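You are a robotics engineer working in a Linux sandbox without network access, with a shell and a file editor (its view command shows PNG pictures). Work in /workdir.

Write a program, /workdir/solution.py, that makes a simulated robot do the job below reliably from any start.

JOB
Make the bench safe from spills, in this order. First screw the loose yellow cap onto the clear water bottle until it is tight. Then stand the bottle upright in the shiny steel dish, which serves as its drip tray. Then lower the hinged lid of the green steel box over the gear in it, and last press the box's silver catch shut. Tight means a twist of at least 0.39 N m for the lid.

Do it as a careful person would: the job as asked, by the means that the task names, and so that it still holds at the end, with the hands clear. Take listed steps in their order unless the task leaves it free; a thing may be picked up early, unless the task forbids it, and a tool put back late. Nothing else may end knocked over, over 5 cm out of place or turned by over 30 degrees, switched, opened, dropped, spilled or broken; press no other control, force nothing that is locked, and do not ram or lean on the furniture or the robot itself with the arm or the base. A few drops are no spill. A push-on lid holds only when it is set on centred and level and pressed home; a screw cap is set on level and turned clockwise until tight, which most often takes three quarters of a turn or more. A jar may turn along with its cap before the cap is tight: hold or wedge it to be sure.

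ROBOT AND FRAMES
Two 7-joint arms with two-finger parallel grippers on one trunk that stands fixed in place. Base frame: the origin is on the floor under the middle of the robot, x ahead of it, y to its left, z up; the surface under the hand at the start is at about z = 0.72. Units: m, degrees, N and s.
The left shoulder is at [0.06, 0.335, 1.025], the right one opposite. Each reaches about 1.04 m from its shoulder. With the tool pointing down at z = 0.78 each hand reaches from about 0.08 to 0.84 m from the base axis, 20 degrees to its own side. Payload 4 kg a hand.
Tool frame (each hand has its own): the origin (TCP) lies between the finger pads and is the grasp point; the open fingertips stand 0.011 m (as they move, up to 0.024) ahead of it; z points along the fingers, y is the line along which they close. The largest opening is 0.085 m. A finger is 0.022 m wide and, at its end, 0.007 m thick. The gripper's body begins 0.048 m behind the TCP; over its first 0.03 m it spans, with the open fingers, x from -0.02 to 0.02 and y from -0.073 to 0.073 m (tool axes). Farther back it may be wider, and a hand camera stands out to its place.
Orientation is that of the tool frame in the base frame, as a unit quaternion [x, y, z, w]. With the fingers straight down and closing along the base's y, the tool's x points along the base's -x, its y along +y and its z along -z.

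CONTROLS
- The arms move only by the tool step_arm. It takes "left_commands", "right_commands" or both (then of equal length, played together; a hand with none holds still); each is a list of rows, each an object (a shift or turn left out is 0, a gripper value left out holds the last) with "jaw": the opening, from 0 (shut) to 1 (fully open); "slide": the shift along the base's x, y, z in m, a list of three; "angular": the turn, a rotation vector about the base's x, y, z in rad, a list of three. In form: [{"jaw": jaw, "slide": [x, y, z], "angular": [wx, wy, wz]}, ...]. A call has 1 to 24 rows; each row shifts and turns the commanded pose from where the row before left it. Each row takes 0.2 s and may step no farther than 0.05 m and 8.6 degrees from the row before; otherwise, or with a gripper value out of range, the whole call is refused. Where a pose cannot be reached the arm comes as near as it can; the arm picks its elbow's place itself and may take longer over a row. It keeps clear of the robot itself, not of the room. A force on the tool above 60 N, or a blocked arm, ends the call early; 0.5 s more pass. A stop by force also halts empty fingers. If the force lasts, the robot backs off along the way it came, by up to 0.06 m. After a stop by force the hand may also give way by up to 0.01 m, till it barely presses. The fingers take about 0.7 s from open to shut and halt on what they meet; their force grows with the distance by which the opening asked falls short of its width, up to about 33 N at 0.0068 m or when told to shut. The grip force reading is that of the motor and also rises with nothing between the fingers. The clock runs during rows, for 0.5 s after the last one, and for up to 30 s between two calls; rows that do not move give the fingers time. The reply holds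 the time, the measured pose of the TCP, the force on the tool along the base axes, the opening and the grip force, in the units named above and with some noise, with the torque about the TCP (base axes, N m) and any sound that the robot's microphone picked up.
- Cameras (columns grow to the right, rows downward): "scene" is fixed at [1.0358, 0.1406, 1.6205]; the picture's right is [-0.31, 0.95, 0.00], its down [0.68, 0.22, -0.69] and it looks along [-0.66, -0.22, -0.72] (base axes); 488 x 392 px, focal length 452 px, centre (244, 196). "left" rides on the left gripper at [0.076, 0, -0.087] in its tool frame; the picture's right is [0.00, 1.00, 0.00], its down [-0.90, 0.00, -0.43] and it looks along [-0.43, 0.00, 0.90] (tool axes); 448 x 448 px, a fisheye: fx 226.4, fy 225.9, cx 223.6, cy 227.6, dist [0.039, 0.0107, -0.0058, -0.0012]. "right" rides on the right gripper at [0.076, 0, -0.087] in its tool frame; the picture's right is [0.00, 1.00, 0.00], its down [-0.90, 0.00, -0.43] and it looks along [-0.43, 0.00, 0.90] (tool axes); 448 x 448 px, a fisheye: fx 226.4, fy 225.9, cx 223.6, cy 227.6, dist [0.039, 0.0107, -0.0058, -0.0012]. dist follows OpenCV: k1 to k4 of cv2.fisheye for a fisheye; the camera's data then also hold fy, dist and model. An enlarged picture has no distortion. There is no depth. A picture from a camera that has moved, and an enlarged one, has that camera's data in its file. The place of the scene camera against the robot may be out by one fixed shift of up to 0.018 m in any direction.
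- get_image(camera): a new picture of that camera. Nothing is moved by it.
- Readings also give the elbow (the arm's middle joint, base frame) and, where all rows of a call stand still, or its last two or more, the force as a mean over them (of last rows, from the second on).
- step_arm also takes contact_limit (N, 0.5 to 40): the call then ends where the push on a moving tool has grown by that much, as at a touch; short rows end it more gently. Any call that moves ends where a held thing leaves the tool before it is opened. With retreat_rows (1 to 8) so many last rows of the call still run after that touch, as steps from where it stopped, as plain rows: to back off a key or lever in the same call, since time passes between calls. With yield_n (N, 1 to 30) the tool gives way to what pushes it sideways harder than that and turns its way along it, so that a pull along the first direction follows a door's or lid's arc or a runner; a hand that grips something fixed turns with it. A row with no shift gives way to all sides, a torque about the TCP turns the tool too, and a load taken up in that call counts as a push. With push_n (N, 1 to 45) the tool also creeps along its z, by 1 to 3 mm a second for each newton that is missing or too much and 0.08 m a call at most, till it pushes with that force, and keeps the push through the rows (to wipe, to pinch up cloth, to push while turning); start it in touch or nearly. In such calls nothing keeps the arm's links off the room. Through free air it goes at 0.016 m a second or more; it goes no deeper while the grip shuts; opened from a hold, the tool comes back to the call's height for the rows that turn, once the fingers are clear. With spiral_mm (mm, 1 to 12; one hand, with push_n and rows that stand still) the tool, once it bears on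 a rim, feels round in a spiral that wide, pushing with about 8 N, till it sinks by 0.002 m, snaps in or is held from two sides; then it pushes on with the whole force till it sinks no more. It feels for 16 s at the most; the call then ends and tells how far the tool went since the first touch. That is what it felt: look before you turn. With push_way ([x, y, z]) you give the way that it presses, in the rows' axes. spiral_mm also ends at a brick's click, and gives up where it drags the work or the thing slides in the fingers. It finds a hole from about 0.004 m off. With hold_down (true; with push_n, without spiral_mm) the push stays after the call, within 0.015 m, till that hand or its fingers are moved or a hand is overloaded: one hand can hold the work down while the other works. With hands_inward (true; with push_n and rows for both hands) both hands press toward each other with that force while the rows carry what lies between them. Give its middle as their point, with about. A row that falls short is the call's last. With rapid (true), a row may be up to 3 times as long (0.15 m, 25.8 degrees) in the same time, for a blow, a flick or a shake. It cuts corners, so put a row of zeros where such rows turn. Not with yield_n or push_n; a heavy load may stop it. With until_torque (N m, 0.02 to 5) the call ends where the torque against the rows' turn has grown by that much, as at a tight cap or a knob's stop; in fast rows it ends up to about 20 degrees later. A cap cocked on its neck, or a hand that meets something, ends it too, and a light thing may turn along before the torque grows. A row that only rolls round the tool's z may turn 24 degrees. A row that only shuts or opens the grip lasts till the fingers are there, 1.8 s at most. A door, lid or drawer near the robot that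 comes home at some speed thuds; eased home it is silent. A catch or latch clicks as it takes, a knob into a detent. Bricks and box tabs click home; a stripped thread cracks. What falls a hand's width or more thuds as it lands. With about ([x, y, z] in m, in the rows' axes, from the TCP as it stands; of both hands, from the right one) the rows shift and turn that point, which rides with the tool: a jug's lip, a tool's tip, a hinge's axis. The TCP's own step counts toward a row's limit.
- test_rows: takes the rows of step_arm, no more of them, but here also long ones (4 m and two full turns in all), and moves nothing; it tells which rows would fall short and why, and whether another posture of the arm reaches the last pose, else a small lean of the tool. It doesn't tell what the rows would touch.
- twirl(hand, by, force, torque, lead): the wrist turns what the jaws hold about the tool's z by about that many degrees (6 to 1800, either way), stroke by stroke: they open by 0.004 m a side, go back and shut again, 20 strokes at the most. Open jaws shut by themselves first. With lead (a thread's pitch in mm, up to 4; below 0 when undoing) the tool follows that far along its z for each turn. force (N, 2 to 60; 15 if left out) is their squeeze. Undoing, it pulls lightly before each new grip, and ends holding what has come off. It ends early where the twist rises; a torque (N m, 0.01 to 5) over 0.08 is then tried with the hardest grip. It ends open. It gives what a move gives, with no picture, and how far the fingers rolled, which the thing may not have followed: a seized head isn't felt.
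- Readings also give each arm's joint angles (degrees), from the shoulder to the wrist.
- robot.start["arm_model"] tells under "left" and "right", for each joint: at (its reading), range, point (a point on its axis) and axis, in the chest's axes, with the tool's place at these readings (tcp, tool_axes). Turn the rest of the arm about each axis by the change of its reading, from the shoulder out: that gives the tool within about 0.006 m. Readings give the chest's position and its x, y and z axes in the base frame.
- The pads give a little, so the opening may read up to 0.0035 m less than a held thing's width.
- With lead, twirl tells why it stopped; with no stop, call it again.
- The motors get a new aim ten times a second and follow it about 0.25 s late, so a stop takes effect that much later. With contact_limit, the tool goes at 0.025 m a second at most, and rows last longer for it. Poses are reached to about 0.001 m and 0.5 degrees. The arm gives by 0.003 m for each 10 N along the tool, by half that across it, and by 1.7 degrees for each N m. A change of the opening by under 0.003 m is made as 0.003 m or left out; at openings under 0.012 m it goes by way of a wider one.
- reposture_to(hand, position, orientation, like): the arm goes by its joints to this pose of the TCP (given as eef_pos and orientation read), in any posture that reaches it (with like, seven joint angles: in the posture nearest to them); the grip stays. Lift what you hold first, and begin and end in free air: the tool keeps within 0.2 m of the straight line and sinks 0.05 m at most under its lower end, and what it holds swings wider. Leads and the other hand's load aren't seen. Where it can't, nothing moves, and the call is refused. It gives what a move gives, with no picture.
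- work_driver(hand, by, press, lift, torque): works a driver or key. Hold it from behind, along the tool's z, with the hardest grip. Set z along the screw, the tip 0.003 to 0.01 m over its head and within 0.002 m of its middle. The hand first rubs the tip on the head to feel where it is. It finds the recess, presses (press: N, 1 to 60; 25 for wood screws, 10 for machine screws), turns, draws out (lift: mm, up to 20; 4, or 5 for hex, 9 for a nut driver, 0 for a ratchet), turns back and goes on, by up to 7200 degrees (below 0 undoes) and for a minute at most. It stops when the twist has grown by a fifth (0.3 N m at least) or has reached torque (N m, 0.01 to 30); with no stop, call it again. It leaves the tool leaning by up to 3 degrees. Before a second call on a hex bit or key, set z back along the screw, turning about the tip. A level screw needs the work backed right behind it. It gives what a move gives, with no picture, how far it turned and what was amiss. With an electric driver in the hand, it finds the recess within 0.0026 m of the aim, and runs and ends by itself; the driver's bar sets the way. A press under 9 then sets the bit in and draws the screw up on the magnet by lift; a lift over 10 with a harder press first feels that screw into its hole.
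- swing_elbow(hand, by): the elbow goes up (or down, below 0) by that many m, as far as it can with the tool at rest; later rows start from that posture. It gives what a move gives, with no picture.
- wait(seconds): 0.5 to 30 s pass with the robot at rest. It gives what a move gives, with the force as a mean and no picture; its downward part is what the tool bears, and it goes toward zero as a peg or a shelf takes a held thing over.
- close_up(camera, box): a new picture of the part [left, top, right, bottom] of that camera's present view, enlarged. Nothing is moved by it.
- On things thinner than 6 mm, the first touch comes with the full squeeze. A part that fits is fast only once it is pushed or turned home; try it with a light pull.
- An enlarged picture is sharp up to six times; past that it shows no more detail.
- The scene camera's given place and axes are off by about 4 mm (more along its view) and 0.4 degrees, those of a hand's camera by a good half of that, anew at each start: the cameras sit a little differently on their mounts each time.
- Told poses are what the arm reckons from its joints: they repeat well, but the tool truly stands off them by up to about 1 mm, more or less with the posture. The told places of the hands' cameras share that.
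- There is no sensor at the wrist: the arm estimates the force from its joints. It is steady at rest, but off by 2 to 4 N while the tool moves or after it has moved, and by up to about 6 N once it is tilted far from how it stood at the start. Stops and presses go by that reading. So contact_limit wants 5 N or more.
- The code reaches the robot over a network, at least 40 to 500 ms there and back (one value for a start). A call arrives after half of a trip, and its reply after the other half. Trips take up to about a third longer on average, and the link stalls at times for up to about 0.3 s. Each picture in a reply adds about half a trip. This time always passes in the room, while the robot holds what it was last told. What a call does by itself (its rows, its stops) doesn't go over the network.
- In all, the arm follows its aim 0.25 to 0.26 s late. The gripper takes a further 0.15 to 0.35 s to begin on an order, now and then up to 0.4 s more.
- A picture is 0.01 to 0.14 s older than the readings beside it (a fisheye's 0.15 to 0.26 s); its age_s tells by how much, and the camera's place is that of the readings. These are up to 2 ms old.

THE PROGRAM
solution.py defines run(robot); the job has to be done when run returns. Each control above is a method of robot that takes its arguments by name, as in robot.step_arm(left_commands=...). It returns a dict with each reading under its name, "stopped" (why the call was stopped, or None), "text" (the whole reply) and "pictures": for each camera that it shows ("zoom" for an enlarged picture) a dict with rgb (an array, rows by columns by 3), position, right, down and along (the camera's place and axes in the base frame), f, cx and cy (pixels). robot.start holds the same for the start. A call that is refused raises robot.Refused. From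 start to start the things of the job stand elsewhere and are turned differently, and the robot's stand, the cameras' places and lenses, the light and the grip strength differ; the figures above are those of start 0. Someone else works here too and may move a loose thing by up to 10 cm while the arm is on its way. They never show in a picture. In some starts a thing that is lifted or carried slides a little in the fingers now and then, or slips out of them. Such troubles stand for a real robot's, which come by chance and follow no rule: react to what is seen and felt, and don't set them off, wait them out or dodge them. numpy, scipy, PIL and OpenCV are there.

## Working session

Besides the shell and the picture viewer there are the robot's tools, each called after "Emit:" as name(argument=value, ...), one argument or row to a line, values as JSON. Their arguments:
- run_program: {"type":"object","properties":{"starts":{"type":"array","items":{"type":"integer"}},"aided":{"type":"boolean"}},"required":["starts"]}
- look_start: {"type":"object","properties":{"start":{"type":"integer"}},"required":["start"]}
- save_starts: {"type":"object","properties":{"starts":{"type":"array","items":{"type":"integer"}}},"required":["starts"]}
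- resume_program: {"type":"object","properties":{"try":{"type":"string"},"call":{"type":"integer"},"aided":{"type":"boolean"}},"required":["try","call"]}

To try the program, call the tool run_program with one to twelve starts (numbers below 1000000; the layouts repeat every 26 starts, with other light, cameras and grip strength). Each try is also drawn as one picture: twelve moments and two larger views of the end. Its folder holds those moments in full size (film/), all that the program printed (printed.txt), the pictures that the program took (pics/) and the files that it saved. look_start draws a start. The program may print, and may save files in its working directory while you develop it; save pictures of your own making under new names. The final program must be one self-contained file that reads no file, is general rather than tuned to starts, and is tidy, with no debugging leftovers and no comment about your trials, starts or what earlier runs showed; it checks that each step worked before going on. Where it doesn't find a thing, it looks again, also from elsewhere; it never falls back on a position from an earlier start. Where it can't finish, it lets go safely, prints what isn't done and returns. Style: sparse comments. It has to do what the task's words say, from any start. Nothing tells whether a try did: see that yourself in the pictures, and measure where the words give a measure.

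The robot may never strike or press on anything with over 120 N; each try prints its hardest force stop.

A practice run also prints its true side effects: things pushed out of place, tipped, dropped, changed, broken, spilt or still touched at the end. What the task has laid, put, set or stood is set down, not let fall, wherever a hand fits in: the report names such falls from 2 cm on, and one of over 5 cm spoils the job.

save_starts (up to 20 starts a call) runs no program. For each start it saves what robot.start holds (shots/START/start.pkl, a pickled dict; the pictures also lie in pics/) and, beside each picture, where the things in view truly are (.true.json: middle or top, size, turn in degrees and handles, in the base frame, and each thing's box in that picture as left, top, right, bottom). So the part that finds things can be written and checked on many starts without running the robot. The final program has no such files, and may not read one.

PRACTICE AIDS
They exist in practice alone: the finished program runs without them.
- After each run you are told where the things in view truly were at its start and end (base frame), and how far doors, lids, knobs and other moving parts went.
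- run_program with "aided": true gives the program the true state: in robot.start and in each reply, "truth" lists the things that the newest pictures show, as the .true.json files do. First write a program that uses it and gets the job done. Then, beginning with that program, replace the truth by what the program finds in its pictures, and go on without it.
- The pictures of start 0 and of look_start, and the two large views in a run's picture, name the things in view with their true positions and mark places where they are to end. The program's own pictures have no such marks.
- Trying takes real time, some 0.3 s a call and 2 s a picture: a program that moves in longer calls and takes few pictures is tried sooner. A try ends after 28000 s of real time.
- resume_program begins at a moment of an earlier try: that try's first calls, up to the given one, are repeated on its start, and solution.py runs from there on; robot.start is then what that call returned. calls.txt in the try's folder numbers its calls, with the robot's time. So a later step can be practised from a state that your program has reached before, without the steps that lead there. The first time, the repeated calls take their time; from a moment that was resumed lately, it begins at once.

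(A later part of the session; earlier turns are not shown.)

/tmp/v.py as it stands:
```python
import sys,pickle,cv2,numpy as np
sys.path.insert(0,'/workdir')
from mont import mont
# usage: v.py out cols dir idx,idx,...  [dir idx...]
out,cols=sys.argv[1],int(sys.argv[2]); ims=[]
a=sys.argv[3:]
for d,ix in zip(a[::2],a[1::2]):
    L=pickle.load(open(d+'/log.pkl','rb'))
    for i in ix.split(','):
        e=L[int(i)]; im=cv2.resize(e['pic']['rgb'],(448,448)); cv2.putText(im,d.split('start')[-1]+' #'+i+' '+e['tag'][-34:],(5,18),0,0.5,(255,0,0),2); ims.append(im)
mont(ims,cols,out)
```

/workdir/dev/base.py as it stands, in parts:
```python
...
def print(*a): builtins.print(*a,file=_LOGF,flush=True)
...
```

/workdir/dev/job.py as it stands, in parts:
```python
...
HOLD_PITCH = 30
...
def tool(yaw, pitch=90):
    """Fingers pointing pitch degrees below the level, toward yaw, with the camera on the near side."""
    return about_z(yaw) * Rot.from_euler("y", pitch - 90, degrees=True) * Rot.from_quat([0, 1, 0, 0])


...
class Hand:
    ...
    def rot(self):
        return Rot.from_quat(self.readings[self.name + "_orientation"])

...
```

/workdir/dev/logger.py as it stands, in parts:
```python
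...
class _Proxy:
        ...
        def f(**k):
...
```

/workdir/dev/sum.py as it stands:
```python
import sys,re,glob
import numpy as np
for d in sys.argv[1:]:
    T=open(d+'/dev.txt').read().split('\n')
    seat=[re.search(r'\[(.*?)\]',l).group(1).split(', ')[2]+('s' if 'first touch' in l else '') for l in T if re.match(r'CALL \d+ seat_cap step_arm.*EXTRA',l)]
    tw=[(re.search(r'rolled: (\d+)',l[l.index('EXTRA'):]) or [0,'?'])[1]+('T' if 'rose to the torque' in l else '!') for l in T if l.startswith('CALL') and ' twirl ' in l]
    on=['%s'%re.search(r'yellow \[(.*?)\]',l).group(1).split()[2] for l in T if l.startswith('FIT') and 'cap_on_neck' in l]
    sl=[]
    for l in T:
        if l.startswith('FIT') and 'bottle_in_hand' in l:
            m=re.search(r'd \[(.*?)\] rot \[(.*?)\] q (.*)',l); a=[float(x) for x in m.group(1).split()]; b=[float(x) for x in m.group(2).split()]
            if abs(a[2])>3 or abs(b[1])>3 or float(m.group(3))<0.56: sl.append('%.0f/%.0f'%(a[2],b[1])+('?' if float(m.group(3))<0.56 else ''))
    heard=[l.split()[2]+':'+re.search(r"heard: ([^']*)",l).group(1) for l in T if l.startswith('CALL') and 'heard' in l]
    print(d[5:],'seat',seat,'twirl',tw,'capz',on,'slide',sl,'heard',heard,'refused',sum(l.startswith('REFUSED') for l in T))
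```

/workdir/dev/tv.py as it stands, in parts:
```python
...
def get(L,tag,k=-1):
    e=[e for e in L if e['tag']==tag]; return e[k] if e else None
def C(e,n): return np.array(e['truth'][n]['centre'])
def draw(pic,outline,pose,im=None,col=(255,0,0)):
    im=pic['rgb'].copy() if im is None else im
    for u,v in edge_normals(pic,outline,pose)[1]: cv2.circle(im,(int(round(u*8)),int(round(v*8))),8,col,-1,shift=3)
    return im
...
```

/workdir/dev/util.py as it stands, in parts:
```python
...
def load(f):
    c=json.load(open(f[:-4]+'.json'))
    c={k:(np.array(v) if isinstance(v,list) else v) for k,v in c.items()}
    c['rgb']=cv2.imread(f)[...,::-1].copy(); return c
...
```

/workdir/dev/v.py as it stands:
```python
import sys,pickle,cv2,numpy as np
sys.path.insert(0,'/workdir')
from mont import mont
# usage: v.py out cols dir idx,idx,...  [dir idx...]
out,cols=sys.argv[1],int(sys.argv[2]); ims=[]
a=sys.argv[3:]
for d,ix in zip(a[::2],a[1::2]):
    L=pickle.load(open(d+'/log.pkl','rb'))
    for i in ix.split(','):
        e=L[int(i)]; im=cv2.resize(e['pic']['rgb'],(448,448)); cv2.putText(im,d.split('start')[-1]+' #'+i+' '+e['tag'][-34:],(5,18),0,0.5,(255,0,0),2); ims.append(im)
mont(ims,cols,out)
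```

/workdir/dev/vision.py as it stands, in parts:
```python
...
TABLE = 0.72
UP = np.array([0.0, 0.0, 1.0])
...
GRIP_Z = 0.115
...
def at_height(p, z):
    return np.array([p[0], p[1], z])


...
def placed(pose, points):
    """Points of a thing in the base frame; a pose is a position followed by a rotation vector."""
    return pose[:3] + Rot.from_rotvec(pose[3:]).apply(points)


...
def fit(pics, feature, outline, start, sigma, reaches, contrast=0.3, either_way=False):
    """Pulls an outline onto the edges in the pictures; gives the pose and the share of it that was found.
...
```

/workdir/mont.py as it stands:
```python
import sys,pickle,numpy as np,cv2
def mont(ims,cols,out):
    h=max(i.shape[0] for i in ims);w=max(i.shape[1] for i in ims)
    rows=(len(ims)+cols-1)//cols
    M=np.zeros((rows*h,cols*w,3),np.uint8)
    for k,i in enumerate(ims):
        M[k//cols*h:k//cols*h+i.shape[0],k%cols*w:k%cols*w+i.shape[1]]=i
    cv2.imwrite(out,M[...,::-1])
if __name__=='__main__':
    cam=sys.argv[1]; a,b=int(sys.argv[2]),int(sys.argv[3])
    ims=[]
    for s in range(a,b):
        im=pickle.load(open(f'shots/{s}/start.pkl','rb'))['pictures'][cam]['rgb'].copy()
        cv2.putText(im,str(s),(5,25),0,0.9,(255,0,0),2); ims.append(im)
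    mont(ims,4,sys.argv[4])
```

```bash
cd /workdir; python3 dev/sum.py runs/027_* | cut -c1-500; grep -n "bottle" runs/027_start103/dev.txt | cut -c1-300 | head -70
```

```text
027_start103 seat ['0.9505'] twirl ['252T'] capz ['0.9324', '0.9296'] slide ['-13/-10?', '0/-6?', '15/-4?', '-0/-13', '14/-12', '-5/-3?', '8/1?', '-1/6', '-14/-0?', '0/1?', '14/2?', '-17/-12', '-2/-12', '13/-12', '-5/-4?', '-14/-9?', '-2/-26', '15/-9?', '-7/-5?', '-18/1', '-3/1', '11/1', '-7/-5?', '-12/-2?', '-1/-18', '14/-18', '-4/-4?', '-12/-11?', '-1/-32', '17/-10?', '-7/-4?', '-17/-5', '-3/-5', '12/-4', '-5/-5?', '0/0?', '-11/0?', '-0/-18?', '14/-18?', '-4/-4?', '-11/-9?', '4/-9?', '18/-8?',
027_start104 seat ['0.9508'] twirl ['232T'] capz ['0.9333', '0.93'] slide ['16/-0', '-1/1?', '1/-1?', '0/-12', '15/-12', '-2/-7?', '-2/-3?', '1/10', '16/10', '0/7?', '-0/7?', '-16/-2', '14/-1', '-2/-1?', '-16/-14', '-1/-14', '13/-14', '-13/-9?', '-16/11', '-2/11', '10/10?', '8/-26?', '-16/-2', '14/-2', '-2/-1?', '-16/-15', '-1/-14', '14/-14', '-2/-8?', '-16/10', '-1/10', '10/10?', '8/-26?', '-21/-8', '-6/-8', '9/-8', '-6/-7?', '15/-1?', '-6/-22', '9/-21', '-8/-5?', '-22/5', '-8/6', '7/6', '18/4?
027_start105 seat ['0.9498'] twirl ['232T'] capz ['0.9329', '0.9296'] slide ['15/-2', '-2/-2?', '1/-2?', '0/-12', '15/-12', '-8/-3?', '2/-13?', '1/10', '15/10', '2/-1?', '-5/13?', '15/-2', '-14/-3?', '0/-2?', '-0/-14', '14/-13', '-8/-3?', '2/-14?', '0/9', '15/9', '0/-0?', '-5/13?', '14/-1', '-14/-3?', '0/-2?', '-1/-12', '14/-12', '-8/-3?', '2/-13?', '-0/10', '15/11', '1/-2?', '-5/13?', '15/-2', '-14/-3?', '1/-3?', '-0/-13', '14/-13', '-8/-3?', '2/-13?', '0/10', '15/10', '1/-0?', '-5/13?', '15/-0
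027_start111 seat ['0.951'] twirl ['242T'] capz ['0.9331', '0.9298'] slide ['13/1', '-5/3?', '-2/1?', '-2/-11', '12/-10', '-7/-3?', '-2/-6?', '-2/12', '13/12', '-3/6?', '-4/8?', '13/0', '-5/3?', '-1/0?', '-2/-11', '13/-11', '-7/-3?', '-2/-5?', '-1/11', '13/11', '-2/4?', '-4/8?', '14/-0', '-5/2?', '-2/1?', '-2/-12', '13/-12', '-7/-3?', '-1/-8?', '-1/11', '14/11', '-4/7?', '-4/8?', '14/0', '-5/2?', '-2/1?', '-2/-11', '13/-11', '-6/-4?', '-2/-6?', '-1/12', '14/11', '-3/6?', '-4/8?', '14/0', '-4/2?'
1:TRUE water bottle [778.0, -158.0, 826.0, 0.0]
13:FIT survey/search_bottle/measure_bottle/measure_top 3 yellow [ 0.779  -0.1538  0.9199] d [3.  2.2 0.4] rot [0. 0. 0.] q 1.00
17:CALL 14 locate_bottle step_arm right t 22.6 [0.7453, -0.1515, 1.0133] w 0.0852 F [-1.1, -1.3, -0.4] j [14, 45, -8, 50, 13, 68, 157] 
18:FIT locate_bottle/measure_bottle/measure_top 7 yellow [ 0.7784 -0.1558  0.9189] d [-1.1 -2.3 -0.6] rot [0. 0. 0.] q 1.00
19:CALL 17 locate_bottle step_arm right t 25.7 [0.6402, -0.1803, 1.0991] w 0.0852 F [-0.4, -1.4, 0.2] j [12, 26, -10, 66, 12, 69, 156] 
20:CALL 18 grip_bottle reposture_to right t 38.5 [0.7058, -0.2385, 1.1043] w 0.0852 F [-1.5, -1.8, 2.4] j [-10, 28, 5, 88, -73, 56, -77] 
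21:CALL 19 grip_bottle step_arm right t 40.0 [0.7061, -0.2392, 0.996] w 0.0852 F [-0.5, -1.2, 1.5] j [-12, 36, 1, 96, -83, 51, -58] 
22:FIT grip_bottle/bottle_stands/measure_top 9 yellow [ 0.7807 -0.1561  0.9184] d [ 2.9 -0.4 -1.1] rot [0. 0. 0.] q 0.83
23:CALL 22 grip_bottle step_arm right t 42.3 [0.7056, -0.2383, 0.8844] w 0.0852 F [-2.4, -1.8, 2.2] j [-14, 48, -1, 99, -94, 50, -38] 
24:FIT grip_bottle/bottle_stands/measure_top 11 yellow [ 0.7827 -0.1536  0.9204] d [4.8 2.2 0.9] rot [0. 0. 0.] q 0.91
25:CALL 25 grip_bottle step_arm right t 45.0 [0.7284, -0.2134, 0.8808] w 0.0852 F [-1.5, -1.8, 1.1] j [-11, 50, -2, 96, -96, 46, -40] 
26:FIT grip_bottle/bottle_stands/measure_top 13 yellow [ 0.7829 -0.1534  0.9205] d [5.  2.3 1. ] rot [0. 0. 0.] q 0.86
27:CALL 28 grip_bottle step_arm right t 47.0 [0.7456, -0.1908, 0.8797] w 0.0852 F [-0.4, -1.8, 1.4] j [-9, 52, -3, 92, -96, 45, -42] 
28:FIT grip_bottle/bottle_stands/measure_top 15 yellow [ 0.7816 -0.155   0.9203] d [3.7 0.8 0.8] rot [0. 0. 0.] q 0.84
29:CALL 31 grip_bottle step_arm right t 49.5 [0.7786, -0.1567, 0.8348] w 0.0852 F [-1.6, -2.1, 1.4] j [-5, 59, -4, 85, -99, 41, -42] 
30:CALL 32 grip_bottle/shut_on_bottle step_arm right t 51.6 [0.7786, -0.1569, 0.8362] w 0.0581 F [-1.4, -4.3, 2.1] j [-5, 58, -4, 86, -100, 41, -41] 
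31:FIT grip_bottle/shut_on_bottle/measure_label 16 green [ 0.7784 -0.1578  0.8337] d [-0.2 -0.9 -2.5] rot [0. 0. 0.] q 0.81
32:FIT grip_bottle/shut_on_bottle/measure_label 17 green [ 0.7781 -0.1579  0.8338] d [-0.3 -0.1  0.2] rot [0. 0. 0.] q 0.85
34:TRUE water bottle [777.0, -157.0, 841.0, 0.0]
35:FIT move_to_work_spot/carry_bottle/upright_at/bottle_in_hand/measure_label 18 green [ 0.7773 -0.1572  0.8501] d [-0.7 -0.4  0.1] rot [-0.  -1.8  0. ] q 0.82
36:FIT move_to_work_spot/carry_bottle/upright_at/bottle_in_hand/measure_label 18 green [ 0.7787 -0.1578  0.8218] d [  0.8  -0.9 -13.2] rot [ 0.  -9.9  0. ] q 0.29
37:FIT move_to_work_spot/carry_bottle/upright_at/bottle_in_hand/measure_label 18 green [ 0.7791 -0.1578  0.8205] d [ 1.2 -0.9  0.5] rot [ 0.  -6.5  0. ] q 0.23
38:FIT move_to_work_spot/carry_bottle/upright_at/bottle_in_hand/measure_label 18 green [ 0.7794 -0.1576  0.8197] d [ 1.6 -0.6 14.7] rot [-0.  -4.4  0. ] q 0.21
39:FIT move_to_work_spot/carry_bottle/upright_at/bottle_in_hand/measure_label 18 green [ 0.7779 -0.1568  0.8496] d [-0.1 -0.  -0.4] rot [  0.  -12.6   0. ] q 0.82
40:FIT move_to_work_spot/carry_bottle/upright_at/bottle_in_hand/measure_label 18 green [ 0.7781 -0.1567  0.8495] d [ 2.2  2.5 14.1] rot [  0.  -12.3   0. ] q 0.85
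41:FIT move_to_work_spot/carry_bottle/upright_at/bottle_in_hand/measure_label 18 green [ 0.7731 -0.1625  0.8154] d [-0.7 -0.9 -5.3] rot [-0.  -2.6  0. ] q 0.13
42:FIT move_to_work_spot/carry_bottle/upright_at/bottle_in_hand/measure_label 18 green [ 0.7727 -0.1627  0.8137] d [1.  1.3 7.7] rot [-0.   0.7  0. ] q 0.13
43:FIT move_to_work_spot/carry_bottle/upright_at/bottle_in_hand/measure_label 18 green [ 0.7795 -0.1549  0.8486] d [ 1.5  1.9 -1.4] rot [0.  5.7 0. ] q 0.61
44:FIT move_to_work_spot/carry_bottle/upright_at/bottle_in_hand/measure_label 18 green [ 0.782  -0.1536  0.8213] d [  2.    0.9 -14. ] rot [-0.  -0.3 -0. ] q 0.29
45:FIT move_to_work_spot/carry_bottle/upright_at/bottle_in_hand/measure_label 18 green [ 0.7825 -0.153   0.8207] d [ 0.5 -0.8  0.1] rot [0.  0.7 0. ] q 0.27
46:FIT move_to_work_spot/carry_bottle/upright_at/bottle_in_hand/measure_label 18 green [ 0.783  -0.1525  0.8201] d [-1.  -2.6 14.2] rot [-0.   1.7  0. ] q 0.29
47:FIT move_to_work_spot/carry_bottle/upright_at/bottle_in_hand/measure_label 19 green [ 0.7778 -0.1568  0.8498] d [-0.3 -0.1  0.3] rot [ 0.  -0.5 -0. ] q 0.82
48:CALL 38 move_to_work_spot/carry_bottle step_arm right t 58.0 [0.7086, -0.1615, 0.855] w 0.0593 F [1.1, -2.2, 4.2] j [-9, 53, -4, 95, -94, 47, -36] 
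49:TRUE water bottle [708.0, -163.0, 829.0, 11.0]
50:FIT move_to_work_spot/carry_bottle/upright_at/bottle_in_hand/measure_label 20 green [ 0.7074 -0.1604  0.838 ] d [ -1.2   1.1 -17. ] rot [  0.  -12.3   0. ] q 0.58
51:FIT move_to_work_spot/carry_bottle/upright_at/bottle_in_hand/measure_label 20 green [ 0.7077 -0.1601  0.8379] d [-1.1  1.6 -2.1] rot [ -0.  -12.3  -0. ] q 0.60
52:FIT move_to_work_spot/carry_bottle/upright_at/bottle_in_hand/measure_label 20 green [ 0.7078 -0.1599  0.8379] d [-1.2  2.1 12.9] rot [ -0.  -12.2   0. ] q 0.61
53:FIT move_to_work_spot/carry_bottle/upright_at/bottle_in_hand/measure_label 20 green [ 0.7099 -0.1625  0.8053] d [ 0.7 -0.3 -4.7] rot [-0.  -4.5  0. ] q 0.16
54:FIT move_to_work_spot/carry_bottle/upright_at/bottle_in_hand/measure_label 20 green [ 0.7062 -0.1631  0.8414] d [ -2.4  -1.6 -13.6] rot [ 0.  -9.3  0. ] q 0.24
55:FIT move_to_work_spot/carry_bottle/upright_at/bottle_in_hand/measure_label 20 green [ 0.7063 -0.1621  0.8388] d [-0.7  2.3 -1.6] rot [  0.  -25.6  -0. ] q 0.56
56:FIT move_to_work_spot/carry_bottle/upright_at/bottle_in_hand/measure_label 20 green [ 0.7065 -0.1626  0.841 ] d [ 0.9  4.5 15.3] rot [-0.  -8.7  0. ] q 0.24
57:FIT move_to_work_spot/carry_bottle/upright_at/bottle_in_hand/measure_label 20 green [ 0.7034 -0.1714  0.8042] d [-0.6 -1.4 -6.9] rot [-0.  -4.7  0. ] q 0.13
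58:FIT move_to_work_spot/carry_bottle/upright_at/bottle_in_hand/measure_label 20 green [ 0.7087 -0.1586  0.8373] d [  0.1   2.9 -17.7] rot [0.  0.6 0. ] q 0.63
59:FIT move_to_work_spot/carry_bottle/upright_at/bottle_in_hand/measure_label 20 green [ 0.7089 -0.1581  0.837 ] d [-1.6  1.1 -3.3] rot [0.  1.2 0. ] q 0.65
60:FIT move_to_work_spot/carry_bottle/upright_at/bottle_in_hand/measure_label 20 green [ 0.7091 -0.1577  0.8368] d [-3.3 -0.9 11.2] rot [0.  1.4 0. ] q 0.65
61:FIT move_to_work_spot/carry_bottle/upright_at/bottle_in_hand/measure_label 20 green [ 0.717  -0.1543  0.8042] d [ 2.7  0.1 -6.7] rot [ 0.  -5.1  0. ] q 0.35
62:FIT move_to_work_spot/carry_bottle/upright_at/bottle_in_hand/measure_label 21 green [ 0.708  -0.1579  0.8371] d [-0.9  0.2  0.1] rot [-0.   0.1 -0. ] q 0.60
63:CALL 41 move_to_work_spot/carry_bottle step_arm right t 61.6 [0.6377, -0.1681, 0.8536] w 0.06 F [3.9, -3.5, 9.4] j [-12, 53, -2, 95, -77, 58, -37] 
64:TRUE water bottle [638.0, -168.0, 829.0, 17.0]
65:FIT move_to_work_spot/carry_bottle/upright_at/bottle_in_hand/measure_label 22 green [ 0.6376 -0.1686  0.8413] d [ -0.1  -0.5 -12.3] rot [ 0.  -2.1  0. ] q 0.24
66:FIT move_to_work_spot/carry_bottle/upright_at/bottle_in_hand/measure_label 22 green [ 0.636  -0.167   0.8373] d [-1.7  1.5 -1.3] rot [  0.  -18.3  -0. ] q 0.58
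67:FIT move_to_work_spot/carry_bottle/upright_at/bottle_in_hand/measure_label 22 green [ 0.6361 -0.1666  0.8371] d [-1.7  2.1 13.5] rot [ -0. -18.   0.] q 0.56
68:FIT move_to_work_spot/carry_bottle/upright_at/bottle_in_hand/measure_label 22 green [ 0.6382 -0.1691  0.8046] d [ 0.4 -0.  -4.1] rot [ 0. -4. -0.] q 0.16
69:FIT move_to_work_spot/carry_bottle/upright_at/bottle_in_hand/measure_label 22 green [ 0.6358 -0.1699  0.842 ] d [ -1.9  -1.8 -11.6] rot [  0.  -10.7   0. ] q 0.24
70:FIT move_to_work_spot/carry_bottle/upright_at/bottle_in_hand/measure_label 22 green [ 0.6353 -0.1692  0.8382] d [-1.5  2.2 -0.8] rot [  0.  -31.5   0. ] q 0.58
71:FIT move_to_work_spot/carry_bottle/upright_at/bottle_in_hand/measure_label 22 green [ 0.6358 -0.1694  0.8416] d [-0.1  5.2 17.2] rot [ -0. -10.   0.] q 0.23
72:FIT move_to_work_spot/carry_bottle/upright_at/bottle_in_hand/measure_label 22 green [ 0.6347 -0.1795  0.8029] d [-0.3 -1.6 -6.9] rot [-0.  -3.8  0. ] q 0.06
73:FIT move_to_work_spot/carry_bottle/upright_at/bottle_in_hand/measure_label 22 green [ 0.6366 -0.165   0.8366] d [ -1.1   3.1 -17. ] rot [-0.  -5.3  0. ] q 0.60
74:FIT move_to_work_spot/carry_bottle/upright_at/bottle_in_hand/measure_label 22 green [ 0.6368 -0.1644  0.8363] d [-1.9  1.  -2.6] rot [ 0.  -4.9  0. ] q 0.60
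75:FIT move_to_work_spot/carry_bottle/upright_at/bottle_in_hand/measure_label 22 green [ 0.637  -0.1638  0.836 ] d [-2.8 -1.  11.8] rot [ 0.  -4.4  0. ] q 0.60
76:FIT move_to_work_spot/carry_bottle/upright_at/bottle_in_hand/measure_label 22 green [ 0.6437 -0.1599  0.8048] d [ 2.9  0.3 -4.6] rot [ 0. -5. -0.] q 0.24
77:FIT move_to_work_spot/carry_bottle/upright_at/bottle_in_hand/measure_label 23 green [ 0.6358 -0.1651  0.8367] d [-0.7 -0.   0.1] rot [0.  0.1 0. ] q 0.55
78:CALL 44 move_to_work_spot/carry_bottle step_arm right t 65.2 [0.5664, -0.1698, 0.8517] w 0.0607 F [6.3, -1.7, 12.6] j [-14, 53, -2, 96, -65, 67, -33] 
79:TRUE water bottle [567.0, -169.0, 828.0, 19.0]
80:FIT move_to_work_spot/carry_bottle/upright_at/bottle_in_hand/measure_label 24 green [ 0.5668 -0.1703  0.8405] d [  0.4  -0.5 -11.2] rot [-0.   0.1 -0. ] q 0.23
81:FIT move_to_work_spot/carry_bottle/upright_at/bottle_in_hand/measure_label 24 green [ 0.5644 -0.1687  0.8362] d [-2.3  1.2 -0.5] rot [  0. -18.   0.] q 0.27
82:FIT move_to_work_spot/carry_bottle/upright_at/bottle_in_hand/measure_label 24 green [ 0.565  -0.1684  0.8361] d [-1.9  1.6 14.4] rot [  0.  -17.9  -0. ] q 0.26
83:FIT move_to_work_spot/carry_bottle/upright_at/bottle_in_hand/measure_label 24 green [ 0.5671 -0.1697  0.8031] d [-0.1  0.4 -3.6] rot [ 0.  -3.6  0. ] q 0.18
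84:FIT move_to_work_spot/carry_bottle/upright_at/bottle_in_hand/measure_label 24 green [ 0.5655 -0.1718  0.8409] d [ -0.9  -2.  -10.8] rot [ 0. -9. -0.] q 0.24
85:FIT move_to_work_spot/carry_bottle/upright_at/bottle_in_hand/measure_label 24 green [ 0.5654 -0.1716  0.8408] d [-1.1  1.4  3.7] rot [ 0.  -8.7 -0. ] q 0.24
```

```bash
cd /workdir && grep -v "^FIT" runs/027_start103/dev.txt | sed -n 28,62p | cut -c1-330; python3 dev/v.py /tmp/a.png 4 runs/027_start103 16,17,20,21,22,23,24,25,26,27,28,29
```

```text
TRUE water bottle [638.0, -168.0, 829.0, 17.0]
CALL 44 move_to_work_spot/carry_bottle step_arm right t 65.2 [0.5664, -0.1698, 0.8517] w 0.0607 F [6.3, -1.7, 12.6] j [-14, 53, -2, 96, -65, 67, -33] 
TRUE water bottle [567.0, -169.0, 828.0, 19.0]
CALL 47 move_to_work_spot/carry_bottle step_arm right t 68.7 [0.4912, -0.1747, 0.8503] w 0.0624 F [8.0, -0.9, 15.3] j [-13, 53, -2, 96, -53, 74, -29] 
TRUE water bottle [493.0, -176.0, 828.0, 18.0]
CALL 50 move_to_work_spot/carry_bottle step_arm right t 72.1 [0.4182, -0.1777, 0.848] w 0.0631 F [6.6, 1.6, 13.4] j [-10, 54, -2, 96, -41, 80, -26] 
TRUE water bottle [422.0, -182.0, 829.0, 13.0]
CALL 53 move_to_work_spot/lower_bottle step_arm right t 74.8 [0.4185, -0.1778, 0.8498] w 0.0617 F [1.9, -1.0, 2.9] j [-10, 53, -2, 96, -41, 80, -25] EXTRA ["stopped in row 2 (right hand): the force on the tool changed by as much as was asked; the commanded pose now lies on the row's line, as far along as the tool got"]
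TRUE water bottle [423.0, -183.0, 829.0, 11.0]
CALL 56 move_to_work_spot/lower_bottle step_arm right t 78.2 [0.4181, -0.1784, 0.8601] w 0.0588 F [-1.5, -0.8, -1.9] j [-10, 52, -2, 95, -41, 81, -27] 
TRUE water bottle [421.0, -184.0, 835.0, 4.0]
CALL 59 move_to_work_spot/lower_bottle step_arm right t 81.1 [0.4192, -0.1788, 0.853] w 0.0588 F [-0.4, -1.6, -2.2] j [-10, 53, -2, 96, -41, 80, -26] EXTRA ["stopped in row 4 (right hand): the force on the tool changed by as much as was asked; the commanded pose now lies on the row's line, as far along as the tool got"]
TRUE water bottle [422.0, -184.0, 828.0, 4.0]
CALL 62 move_to_work_spot/lower_bottle step_arm right t 83.9 [0.4183, -0.1781, 0.8652] w 0.0588 F [-0.7, -1.0, -3.0] j [-10, 51, -2, 96, -41, 81, -27] 
TRUE water bottle [422.0, -184.0, 840.0, 4.0]
CALL 65 move_to_work_spot/lower_bottle step_arm right t 86.9 [0.4205, -0.1795, 0.853] w 0.0588 F [-2.1, -1.6, -1.8] j [-11, 53, -2, 96, -41, 80, -25] EXTRA ["stopped in row 5 (right hand): the force on the tool changed by as much as was asked; the commanded pose now lies on the row's line, as far along as the tool got"]
TRUE water bottle [424.0, -185.0, 828.0, 4.0]
CALL 68 move_to_work_spot/lower_bottle step_arm right t 89.7 [0.4195, -0.1798, 0.8652] w 0.0588 F [-0.8, -1.2, -2.9] j [-11, 52, -2, 96, -41, 81, -26] 
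PRINT Trying to screw the cap on: the bottle does not stand on the bare bench
CALL 69 free_left step_arm left t 91.5 [0.4807, 0.2497, 1.1202] w 0.0852 F [-0.7, -1.1, 0.7] j [11, 9, -4, 84, 5, 78, 155] 
TRUE water bottle [423.0, -185.0, 839.0, 4.0]
CALL 72 carry_bottle step_arm right t 94.9 [0.4195, -0.1794, 0.9027] w 0.0588 F [-0.9, -1.7, -3.4] j [-11, 47, -2, 96, -41, 85, -29] 
CALL 73 carry_bottle step_arm right t 100.5 [0.7792, -0.1576, 0.9017] w 0.0581 F [-2.2, -2.4, -4.9] j [-5, 51, -3, 86, -92, 41, -52] 
TRUE water bottle [775.0, -162.0, 872.0, 4.0]
CALL 76 lower_bottle step_arm right t 104.1 [0.7808, -0.1577, 0.8648] w 0.0581 F [-1.4, -1.7, -3.8] j [-2, 54, 0, 83, -89, 40, -56] 
TRUE water bottle [774.0, -163.0, 835.0, 0.0]
CALL 79 lower_bottle step_arm right t 107.8 [0.7801, -0.1566, 0.8563] w 0.0581 F [-0.6, -2.7, -0.5] j [-2, 55, -1, 83, -90, 39, -54] EXTRA ["stopped in row 9 (right hand): the force on the tool changed by as much as was asked; the commanded pose now lies on the row's line, as far along as the tool got"]
TRUE water bottle [774.0, -163.0, 827.0, 0.0]
CALL 82 release_bottle step_arm right t 110.5 [0.7802, -0.1565, 0.8566] w 0.0679 F [-0.8, -2.9, 0.6] j [-2, 55, -1, 83, -90, 39, -54] 
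CALL 83 release_bottle step_arm right t 111.9 [0.78, -0.1564, 0.8564] w 0.0847 F [-0.5, -2.4, 1.6] j [-2, 55, -1, 84, -91, 39, -54] 
CALL 84 free_right step_arm right t 112.9 [0.78, -0.1565, 0.8563] w 0.0847 F [-0.5, -2.4, 1.6] j [-2, 55, -1, 84, -91, 39, -54] 
CALL 85 back_off_bottle step_arm right t 115.7 [0.714, -0.2305, 0.8954] w 0.0847 F [-1.1, -1.9, 0.6] j [-11, 46, 0, 96, -88, 45, -48] 
CALL 86 free_right step_arm right t 117.4 [0.6522, -0.2409, 1.0804] w 0.0847 F [-1.4, -2.2, 0.7] j [-10, 23, 5, 97, -69, 54, -76] 
CALL 87 survey/to_lookout reposture_to left t 118.5 [0.4806, 0.2497, 1.1204] w 0.0852 F [-0.4, -2.0, 0.7] j [11, 9, -4, 84, 5, 78, 155] 
CALL 88 survey/to_lookout reposture_to right t 131.2 [0.5198, -0.38, 1.1203] w 0.0847 F [0.0, -0.4, 0.3] j [-7, 13, -4, 78, 4, 79, 158] 
```

View /tmp/a.png

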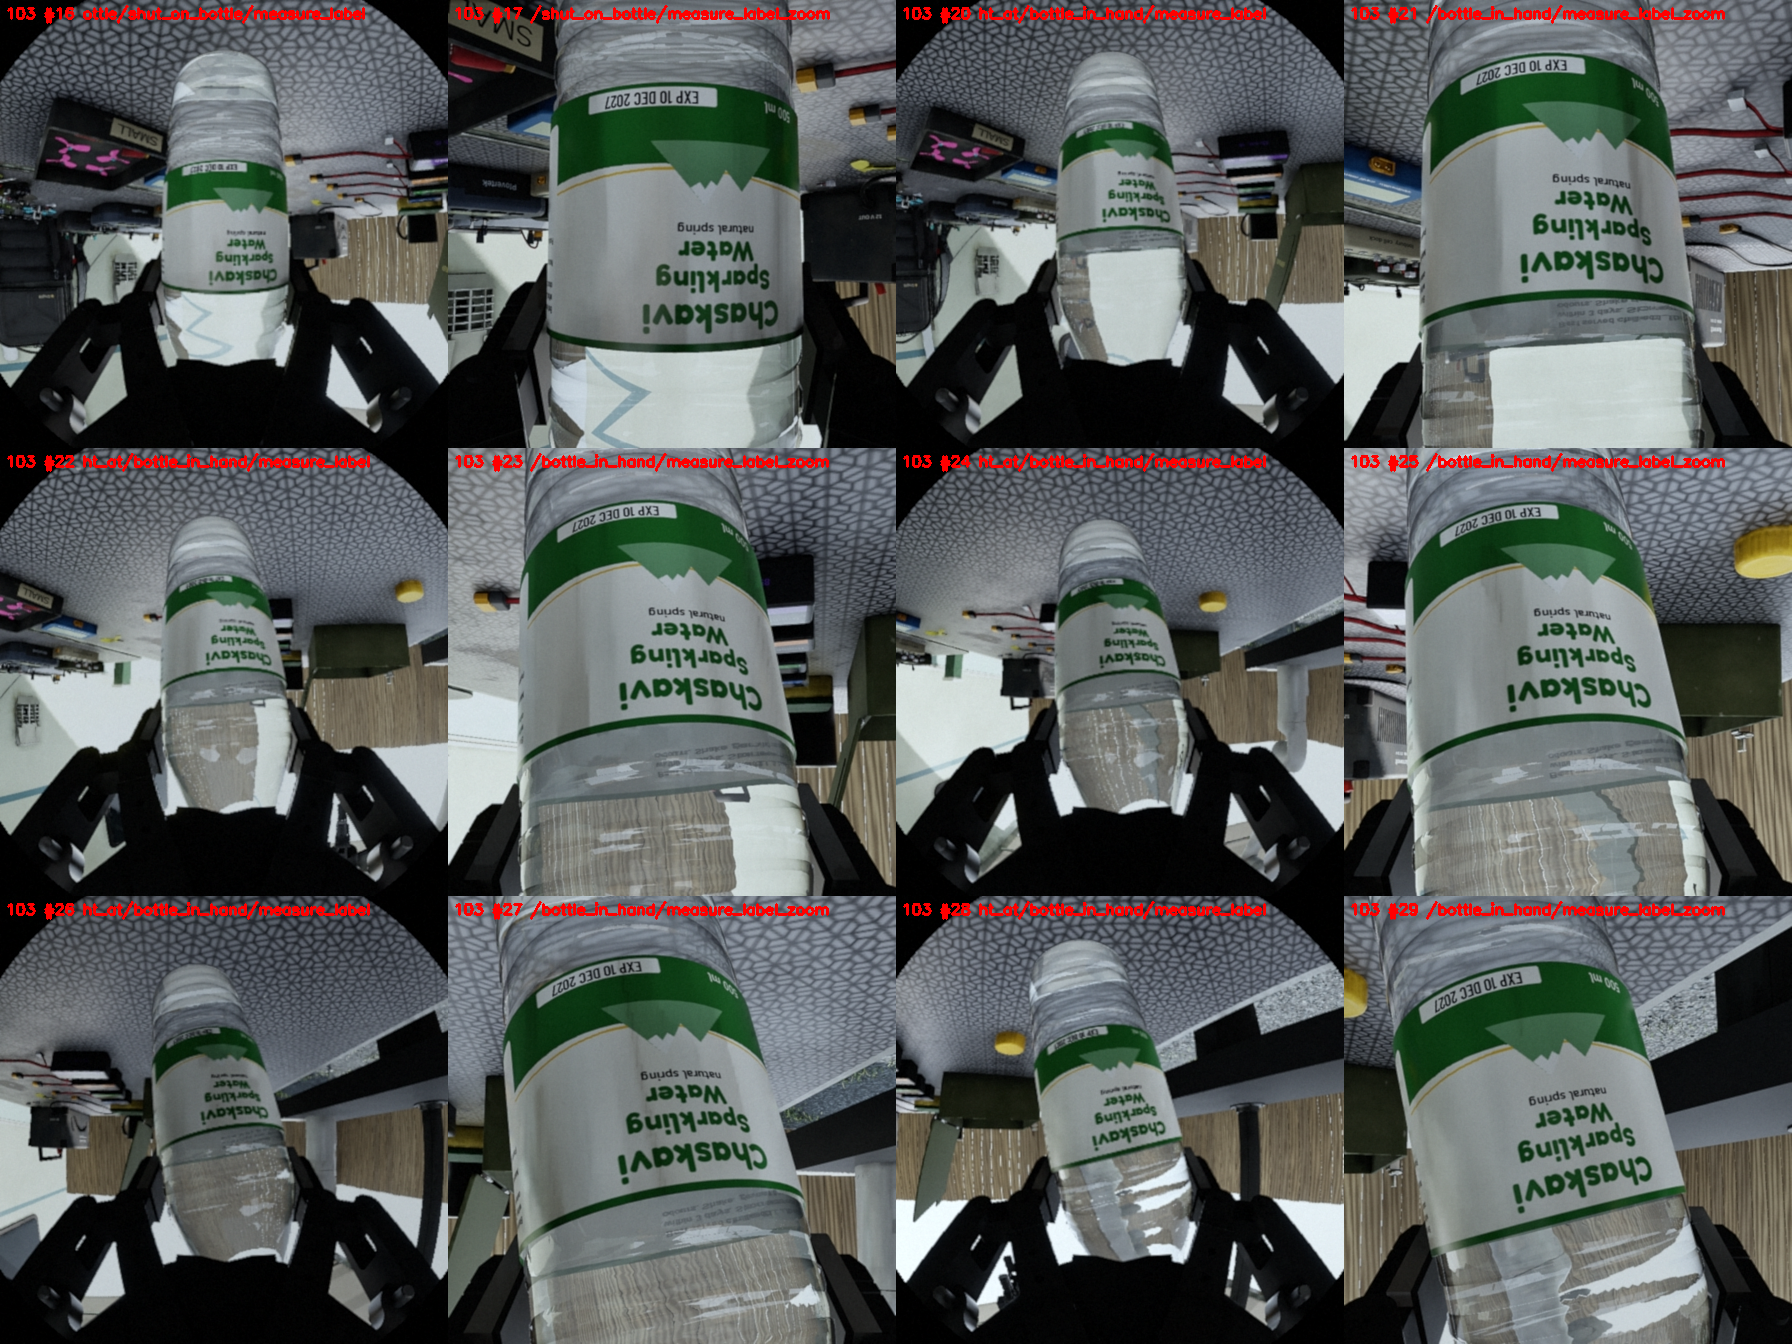

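```bash
cd /workdir/dev && cat > t11.py <<'EOF'
from tv import *
exec(open('/workdir/dev/job.py').read())
def arr(p): return {k:np.asarray(v) if isinstance(v,list) else v for k,v in p.items()}
def meas(pic,zoom,pos,rot,sh,roll=0.1):
    pic,zoom=(dict(p,position=p['position']+rot.apply(sh)) for p in (pic,zoom))
    att=[rot*tool(0,HOLD_PITCH+l).inv() for l in (0,-12,12)]
    G=[np.r_[pos-a.apply(s*UP),a.as_rotvec()] for a in att for s in (0,.015,.03,.045)]
    rough,q0=max((fit([pic],green,label_outline,g,[.003,.003,.012,roll,.15,0],[.014,.008,.004,.002],contrast=.2) for g in G),key=lambda f:f[1])
    p,q=fit([zoom],green,label_outline,rough,[.002,.002,.004,roll/3,.05,0],[.006,.003,.002],contrast=.2)
    return p,q0,q,att[0]
ims=[]
for d in sys.argv[1:]:
    L=pickle.load(open('/workdir/runs/'+d+'/log.pkl','rb')); sh=np.zeros(3)
    for i,e in enumerate(L):
        if not e['tag'].endswith('measure_label'): continue
        pic,zoom=arr(e['pic']),arr(L[i+1]['pic']); pos=np.array(e['pose'][0]); rot=Rot.from_quat(e['pose'][1])
        if 'shut_on' in e['tag']:
            z=dict(zoom,position=zoom['position']+rot.apply(sh))
            p,q=fit([z],green,label_outline,np.r_[pos,(rot*tool(0,HOLD_PITCH).inv()).as_rotvec()],[.003,.003,.012,0,0,0],[.012,.005,.002],contrast=.2)
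            sh=sh+rot.inv().apply(at_height(pos,TABLE+GRIP_Z)-p[:3]); continue
        p,q0,q,up=meas(pic,zoom,pos,rot,sh)
        a=Rot.from_rotvec(p[3:]); T=e['truth'].get('water bottle')
        print(d[-3:],i,'q %.2f %.2f'%(q0,q),up.inv().apply(p[:3]-pos)*1000,np.degrees((up.inv()*a).as_rotvec()),'tilt %.1f'%np.degrees(np.arccos(a.apply(UP)[2])),*((T['tilt'],(C(e,'water bottle')-placed(p,(0.106-GRIP_Z)*UP))*1000) if T else ()))
        if d=='027_start103' and i in (20,24,28,32,36,40,44,46): ims.append(draw(dict(zoom,position=zoom['position']+rot.apply(sh)),label_outline,p))
if ims: mont(ims,4,'/tmp/a.png')
EOF
python3 t11.py 027_start103 027_start111 027_start104
```

```text
103 18 q 0.84 0.82 [-0.9  0.2  0.1] [-0.2 -1.8  0. ] tilt 1.5 0 [-0.5  0.2 -0.1]
103 20 q 0.79 0.79 [  3.5   0.1 -17.7] [ -2.7 -11.2  -0.3] tilt 11.5 11 [-4.1 -5.2  0.5]
103 22 q 0.79 0.77 [  3.4  -0.3 -16.5] [ -4.4 -18.   -0.5] tilt 17.6 17 [-2.6 -4.9  0.6]
103 24 q 0.76 0.77 [  3.8  -0.3 -15.6] [ -6.6 -18.4  -0.7] tilt 19.6 19 [-1.6 -5.6  0.4]
103 26 q 0.77 0.81 [  3.6  -0.9 -14.3] [-10.  -15.3  -1.1] tilt 17.6 18 [ 0.5 -7.2  0.7]
103 28 q 0.77 0.74 [ -0.4   0.5 -11.2] [-13.8  -3.6  -1.5] tilt 13.3 13 [ 2.6 -4.9  0.9]
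103 30 q 0.77 0.71 [ -1.   -0.4 -12.7] [-10.3  -3.4  -0. ] tilt 10.5 11 [ 2.5 -5.6  0.7]
103 32 q 0.81 0.81 [ -0.5  -0.5 -17. ] [-3.5 -3.7 -0. ] tilt 3.7 4 [ 2.3 -5.7  0.8]
103 34 q 0.82 0.81 [  0.   -0.4 -17.1] [-3.2 -2.6 -0.3] tilt 3.3 4 [ 2.2 -5.6  1.1]
103 36 q 0.81 0.81 [ -0.9  -0.7 -17.3] [-3.3 -3.1 -0. ] tilt 3.6 4 [ 2.5 -5.8  1.1]
103 38 q 0.82 0.81 [ -0.2  -0.7 -17. ] [-3.3 -2.6 -0.3] tilt 3.7 4 [ 2.4 -6.   1. ]
103 40 q 0.82 0.81 [ -1.1  -0.6 -16.8] [-3.2 -3.6  0.3] tilt 4.2 4 [ 2. -5. -0.]
103 42 q 0.82 0.79 [  1.3   0.8 -21.2] [ 0.1 -4.1  0. ] tilt 3.6 4 [-4.9 -6.   0.5]
103 44 q 0.84 0.81 [  1.4   1.2 -22. ] [ 0.  -4.1  0. ] tilt 0.6 0 [-5.5 -5.8  1.2]
103 46 q 0.84 0.77 [  0.6   0.8 -21.9] [ 0.1 -4.5 -0. ] tilt 0.4 0 [-4.6 -6.1  1.6]
103 66 q 0.85 0.82 [-0.8 -0.  -0.1] [-0.3 -1.2 -0. ] tilt 1.3 0 [-1.5 -0.9  0.4]
103 68 q 0.81 0.81 [ 4.7  0.  -3.9] [-0.5 -2.8 -0.1] tilt 2.8 2 [-5.2 -7.3 -0.9]
103 70 q 0.85 0.87 [-1.5 -1.2 -5.3] [-0.2 -2.6 -0. ] tilt 0.5 1 [-2.5 -1.5  0.9]
103 72 q 0.81 0.81 [ 5.   0.5 -4.2] [-0.3 -2.4 -0. ] tilt 0.7 1 [-1.2 -8.2 -0.2]
103 74 q 0.79 0.77 [ 4.5  0.  -4.3] [-0.1 -2.5 -0. ] tilt 0.3 0 [ 1.2 -7.6  0. ]
103 76 q 0.79 0.81 [ 3.9  0.1 -4. ] [-0.3 -2.7 -0. ] tilt 0.3 1 [ 3.3 -7.1 -0.7]
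103 78 q 0.79 0.81 [ 3.6 -0.1 -3.9] [-0.5 -2.4 -0. ] tilt 0.7 0 [ 2.4 -6.9 -1.1]
103 80 q 0.79 0.79 [ 4.2  0.1 -3.7] [-0.3 -2.7 -0. ] tilt 0.7 0 [ 3.5 -6.9 -0.1]
103 96 q 0.74 0.84 [-0.3  0.2 -0.3] [-0.1 -0.4  0. ] tilt 0.2 0 [ 1.  -3.1 -0.1]
103 98 q 0.79 0.87 [-0.7 -0.6 -0.1] [-0.1 -0.9 -0. ] tilt 0.7 0 [-0.3 -3.3  0.3]
103 100 q 0.79 0.85 [-0.4  0.1 -0. ] [ 0.1 -1.   0. ] tilt 0.8 0 [ 1.  -3.2  0.5]
103 126 q 0.79 0.89 [-0.4 -0.2 -0.4] [ 0.2 -0.5  0. ] tilt 0.9 0 [-0.6 -0.7  0.7]
103 128 q 0.87 0.87 [ 0.1 -0.1 -1.2] [ 0.1  0.1 -0. ] tilt 0.6 1 [-0.9 -0.3  1.1]
103 130 q 0.87 0.87 [-0.2  0.2 -0.5] [ 0.1 -0.5 -0. ] tilt 0.1 1 [-1.  -0.4  0.4]
103 132 q 0.90 0.89 [-0.2 -0.2 -0.7] [ 0.1 -0.3 -0. ] tilt 0.5 0 [-1.2 -0.3  0.9]
103 166 q 0.85 0.85 [-1.6  0.1 -0.3] [ 0.1 -1.9 -0. ] tilt 1.7 0 [-1.1  0.7 -0.6]
103 170 q 0.85 0.85 [ 1.5  0.5 -0.3] [-0.4 -0.   0. ] tilt 2.1 2 [-0.  -1.4  0.8]
103 172 q 0.87 0.84 [ 1.2  0.5 -0.5] [-0.4 -0.2  0.1] tilt 1.2 1 [-0.1 -1.6  0.1]
103 174 q 0.82 0.85 [1.2 0.9 0.2] [-0.5  0.4  0.1] tilt 1.7 1 [ 0.1 -1.   0.1]
103 176 q 0.82 0.84 [0.6 0.5 0.1] [-0.5 -1.5  0. ] tilt 0.3 1 [-0.2 -0.7 -0. ]
111 18 q 0.94 0.89 [ 0.5 -0.1 -2.1] [-0.1  1.3 -0. ] tilt 1.3 0 [-0.5 -0.9  1.4]
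111 20 q 0.89 0.89 [ 0.3  1.  -2.1] [ 0.1  0.8 -0. ] tilt 0.7 1 [1.2 0.4 1.3]
111 22 q 0.92 0.90 [ 0.8  0.2 -1.4] [-0.1  0.3  0. ] tilt 1.0 1 [ 0.1 -0.4  0.6]
111 24 q 0.92 0.89 [ 0.5  0.2 -1.1] [ 0.1  0.3 -0. ] tilt 0.0 0 [-0.  -0.7  0.6]
111 26 q 0.90 0.89 [ 0.8 -0.  -1.2] [ 0.1  0.3 -0. ] tilt 0.0 0 [ 0.  -0.8  1.1]
111 42 q 0.94 0.90 [ 0.   0.2 -0.1] [ 0.1 -0.1  0. ] tilt 0.2 0 [-0.   0.4 -0. ]
111 44 q 0.94 0.87 [0.1 0.2 0.1] [-0.  -0.1  0. ] tilt 0.3 0 [-0.7  1.   0.8]
111 46 q 0.94 0.87 [ 0.4 -0.2  0.3] [ 0.1 -0.3  0. ] tilt 0.4 0 [-0.2  0.6  0.7]
111 67 q 0.89 0.90 [ 0.5 -0.4 -1.8] [-0.2  0.7  0. ] tilt 0.7 0 [-0.  -0.1  1.6]
111 69 q 0.92 0.89 [ 0.4 -0.7 -1.7] [-0.2 -0.1  0. ] tilt 0.5 0 [-0.7 -0.5  0.6]
111 71 q 0.94 0.85 [ 0.7 -0.8 -1.6] [-0.2  0.7  0. ] tilt 0.8 1 [-0.8 -0.5  1. ]
111 73 q 0.94 0.89 [ 0.2 -1.1 -1.5] [-0.3  0.1 -0. ] tilt 0.3 0 [-0.6 -0.3  1.2]
111 99 q 0.95 0.87 [-0.1 -0.  -1.1] [ 0.2  0.6 -0. ] tilt 0.6 0 [-0.5  0.9  1.2]
111 103 q 0.97 0.87 [ 0.7  0.2 -0.1] [ 0.2  0.3 -0. ] tilt 0.2 0 [-0.2  0.8  1. ]
111 105 q 1.00 0.89 [-0.2  0.3 -0.2] [ 0.2  0.4 -0. ] tilt 0.3 0 [-0.2  0.6  1.1]
111 107 q 0.94 0.89 [-0.   0.3  0.3] [0.2 0.2 0. ] tilt 0.1 0 [-0.7  0.8  0.7]
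111 109 q 0.97 0.87 [-0.4  0.3 -0. ] [0.2 0.  0. ] tilt 0.2 0 [-0.6  1.5  0. ]
104 18 q 0.89 0.85 [ 0.2 -0.6  1.9] [ 0.6 -1.2 -0. ] tilt 1.1 0 [ 1.1  2.2 -0.5]
104 20 q 0.85 0.85 [ -2.1  -0.8 -15.7] [-0.5 -1.8 -0. ] tilt 1.3 1 [ 0.3  3.  -0.2]
104 22 q 0.85 0.82 [ -1.5  -1.2 -15.8] [-0.2 -2.5 -0. ] tilt 1.3 1 [-0.5  3.3  0.2]
104 24 q 0.87 0.84 [ -1.3  -0.8 -21.3] [ 0.8 -7.5  0.1] tilt 5.6 5 [-1.6  1.8 -0.3]
104 26 q 0.89 0.82 [ -0.9  -1.4 -21. ] [ 0.6 -7.5  0.1] tilt 0.6 0 [-1.8  0.4 -0.7]
104 28 q 0.87 0.84 [ -1.5  -1.5 -20.6] [ 0.5 -7.4  0.1] tilt 0.6 0 [-2.5  0.7 -0.4]
104 30 q 0.89 0.85 [ -1.   -1.4 -21.4] [ 0.5 -7.2  0.1] tilt 0.7 1 [-1.6  0.4  0. ]
104 56 q 0.90 0.87 [-0.3 -0.3 -0.7] [ 0.4 -0.4  0. ] tilt 0.7 0 [-1.1  0.5  1. ]
104 60 q 0.90 0.87 [-0.4  0.3 -0.2] [ 0.1 -0.5  0. ] tilt 0.5 0 [ 0.4  1.8 -0.2]
104 62 q 0.85 0.85 [-1.   0.3 -0.2] [ 0.1 -0.6  0. ] tilt 0.2 1 [ 0.7  2.  -0.2]
104 64 q 0.89 0.85 [-0.5  0.4 -0.5] [ 0.2  0.6 -0. ] tilt 1.3 1 [0.2 1.5 0.2]
104 66 q 0.90 0.87 [-0.3  0.6 -0.7] [ 0.1  0.2 -0. ] tilt 0.0 0 [0.2 0.7 1. ]
```

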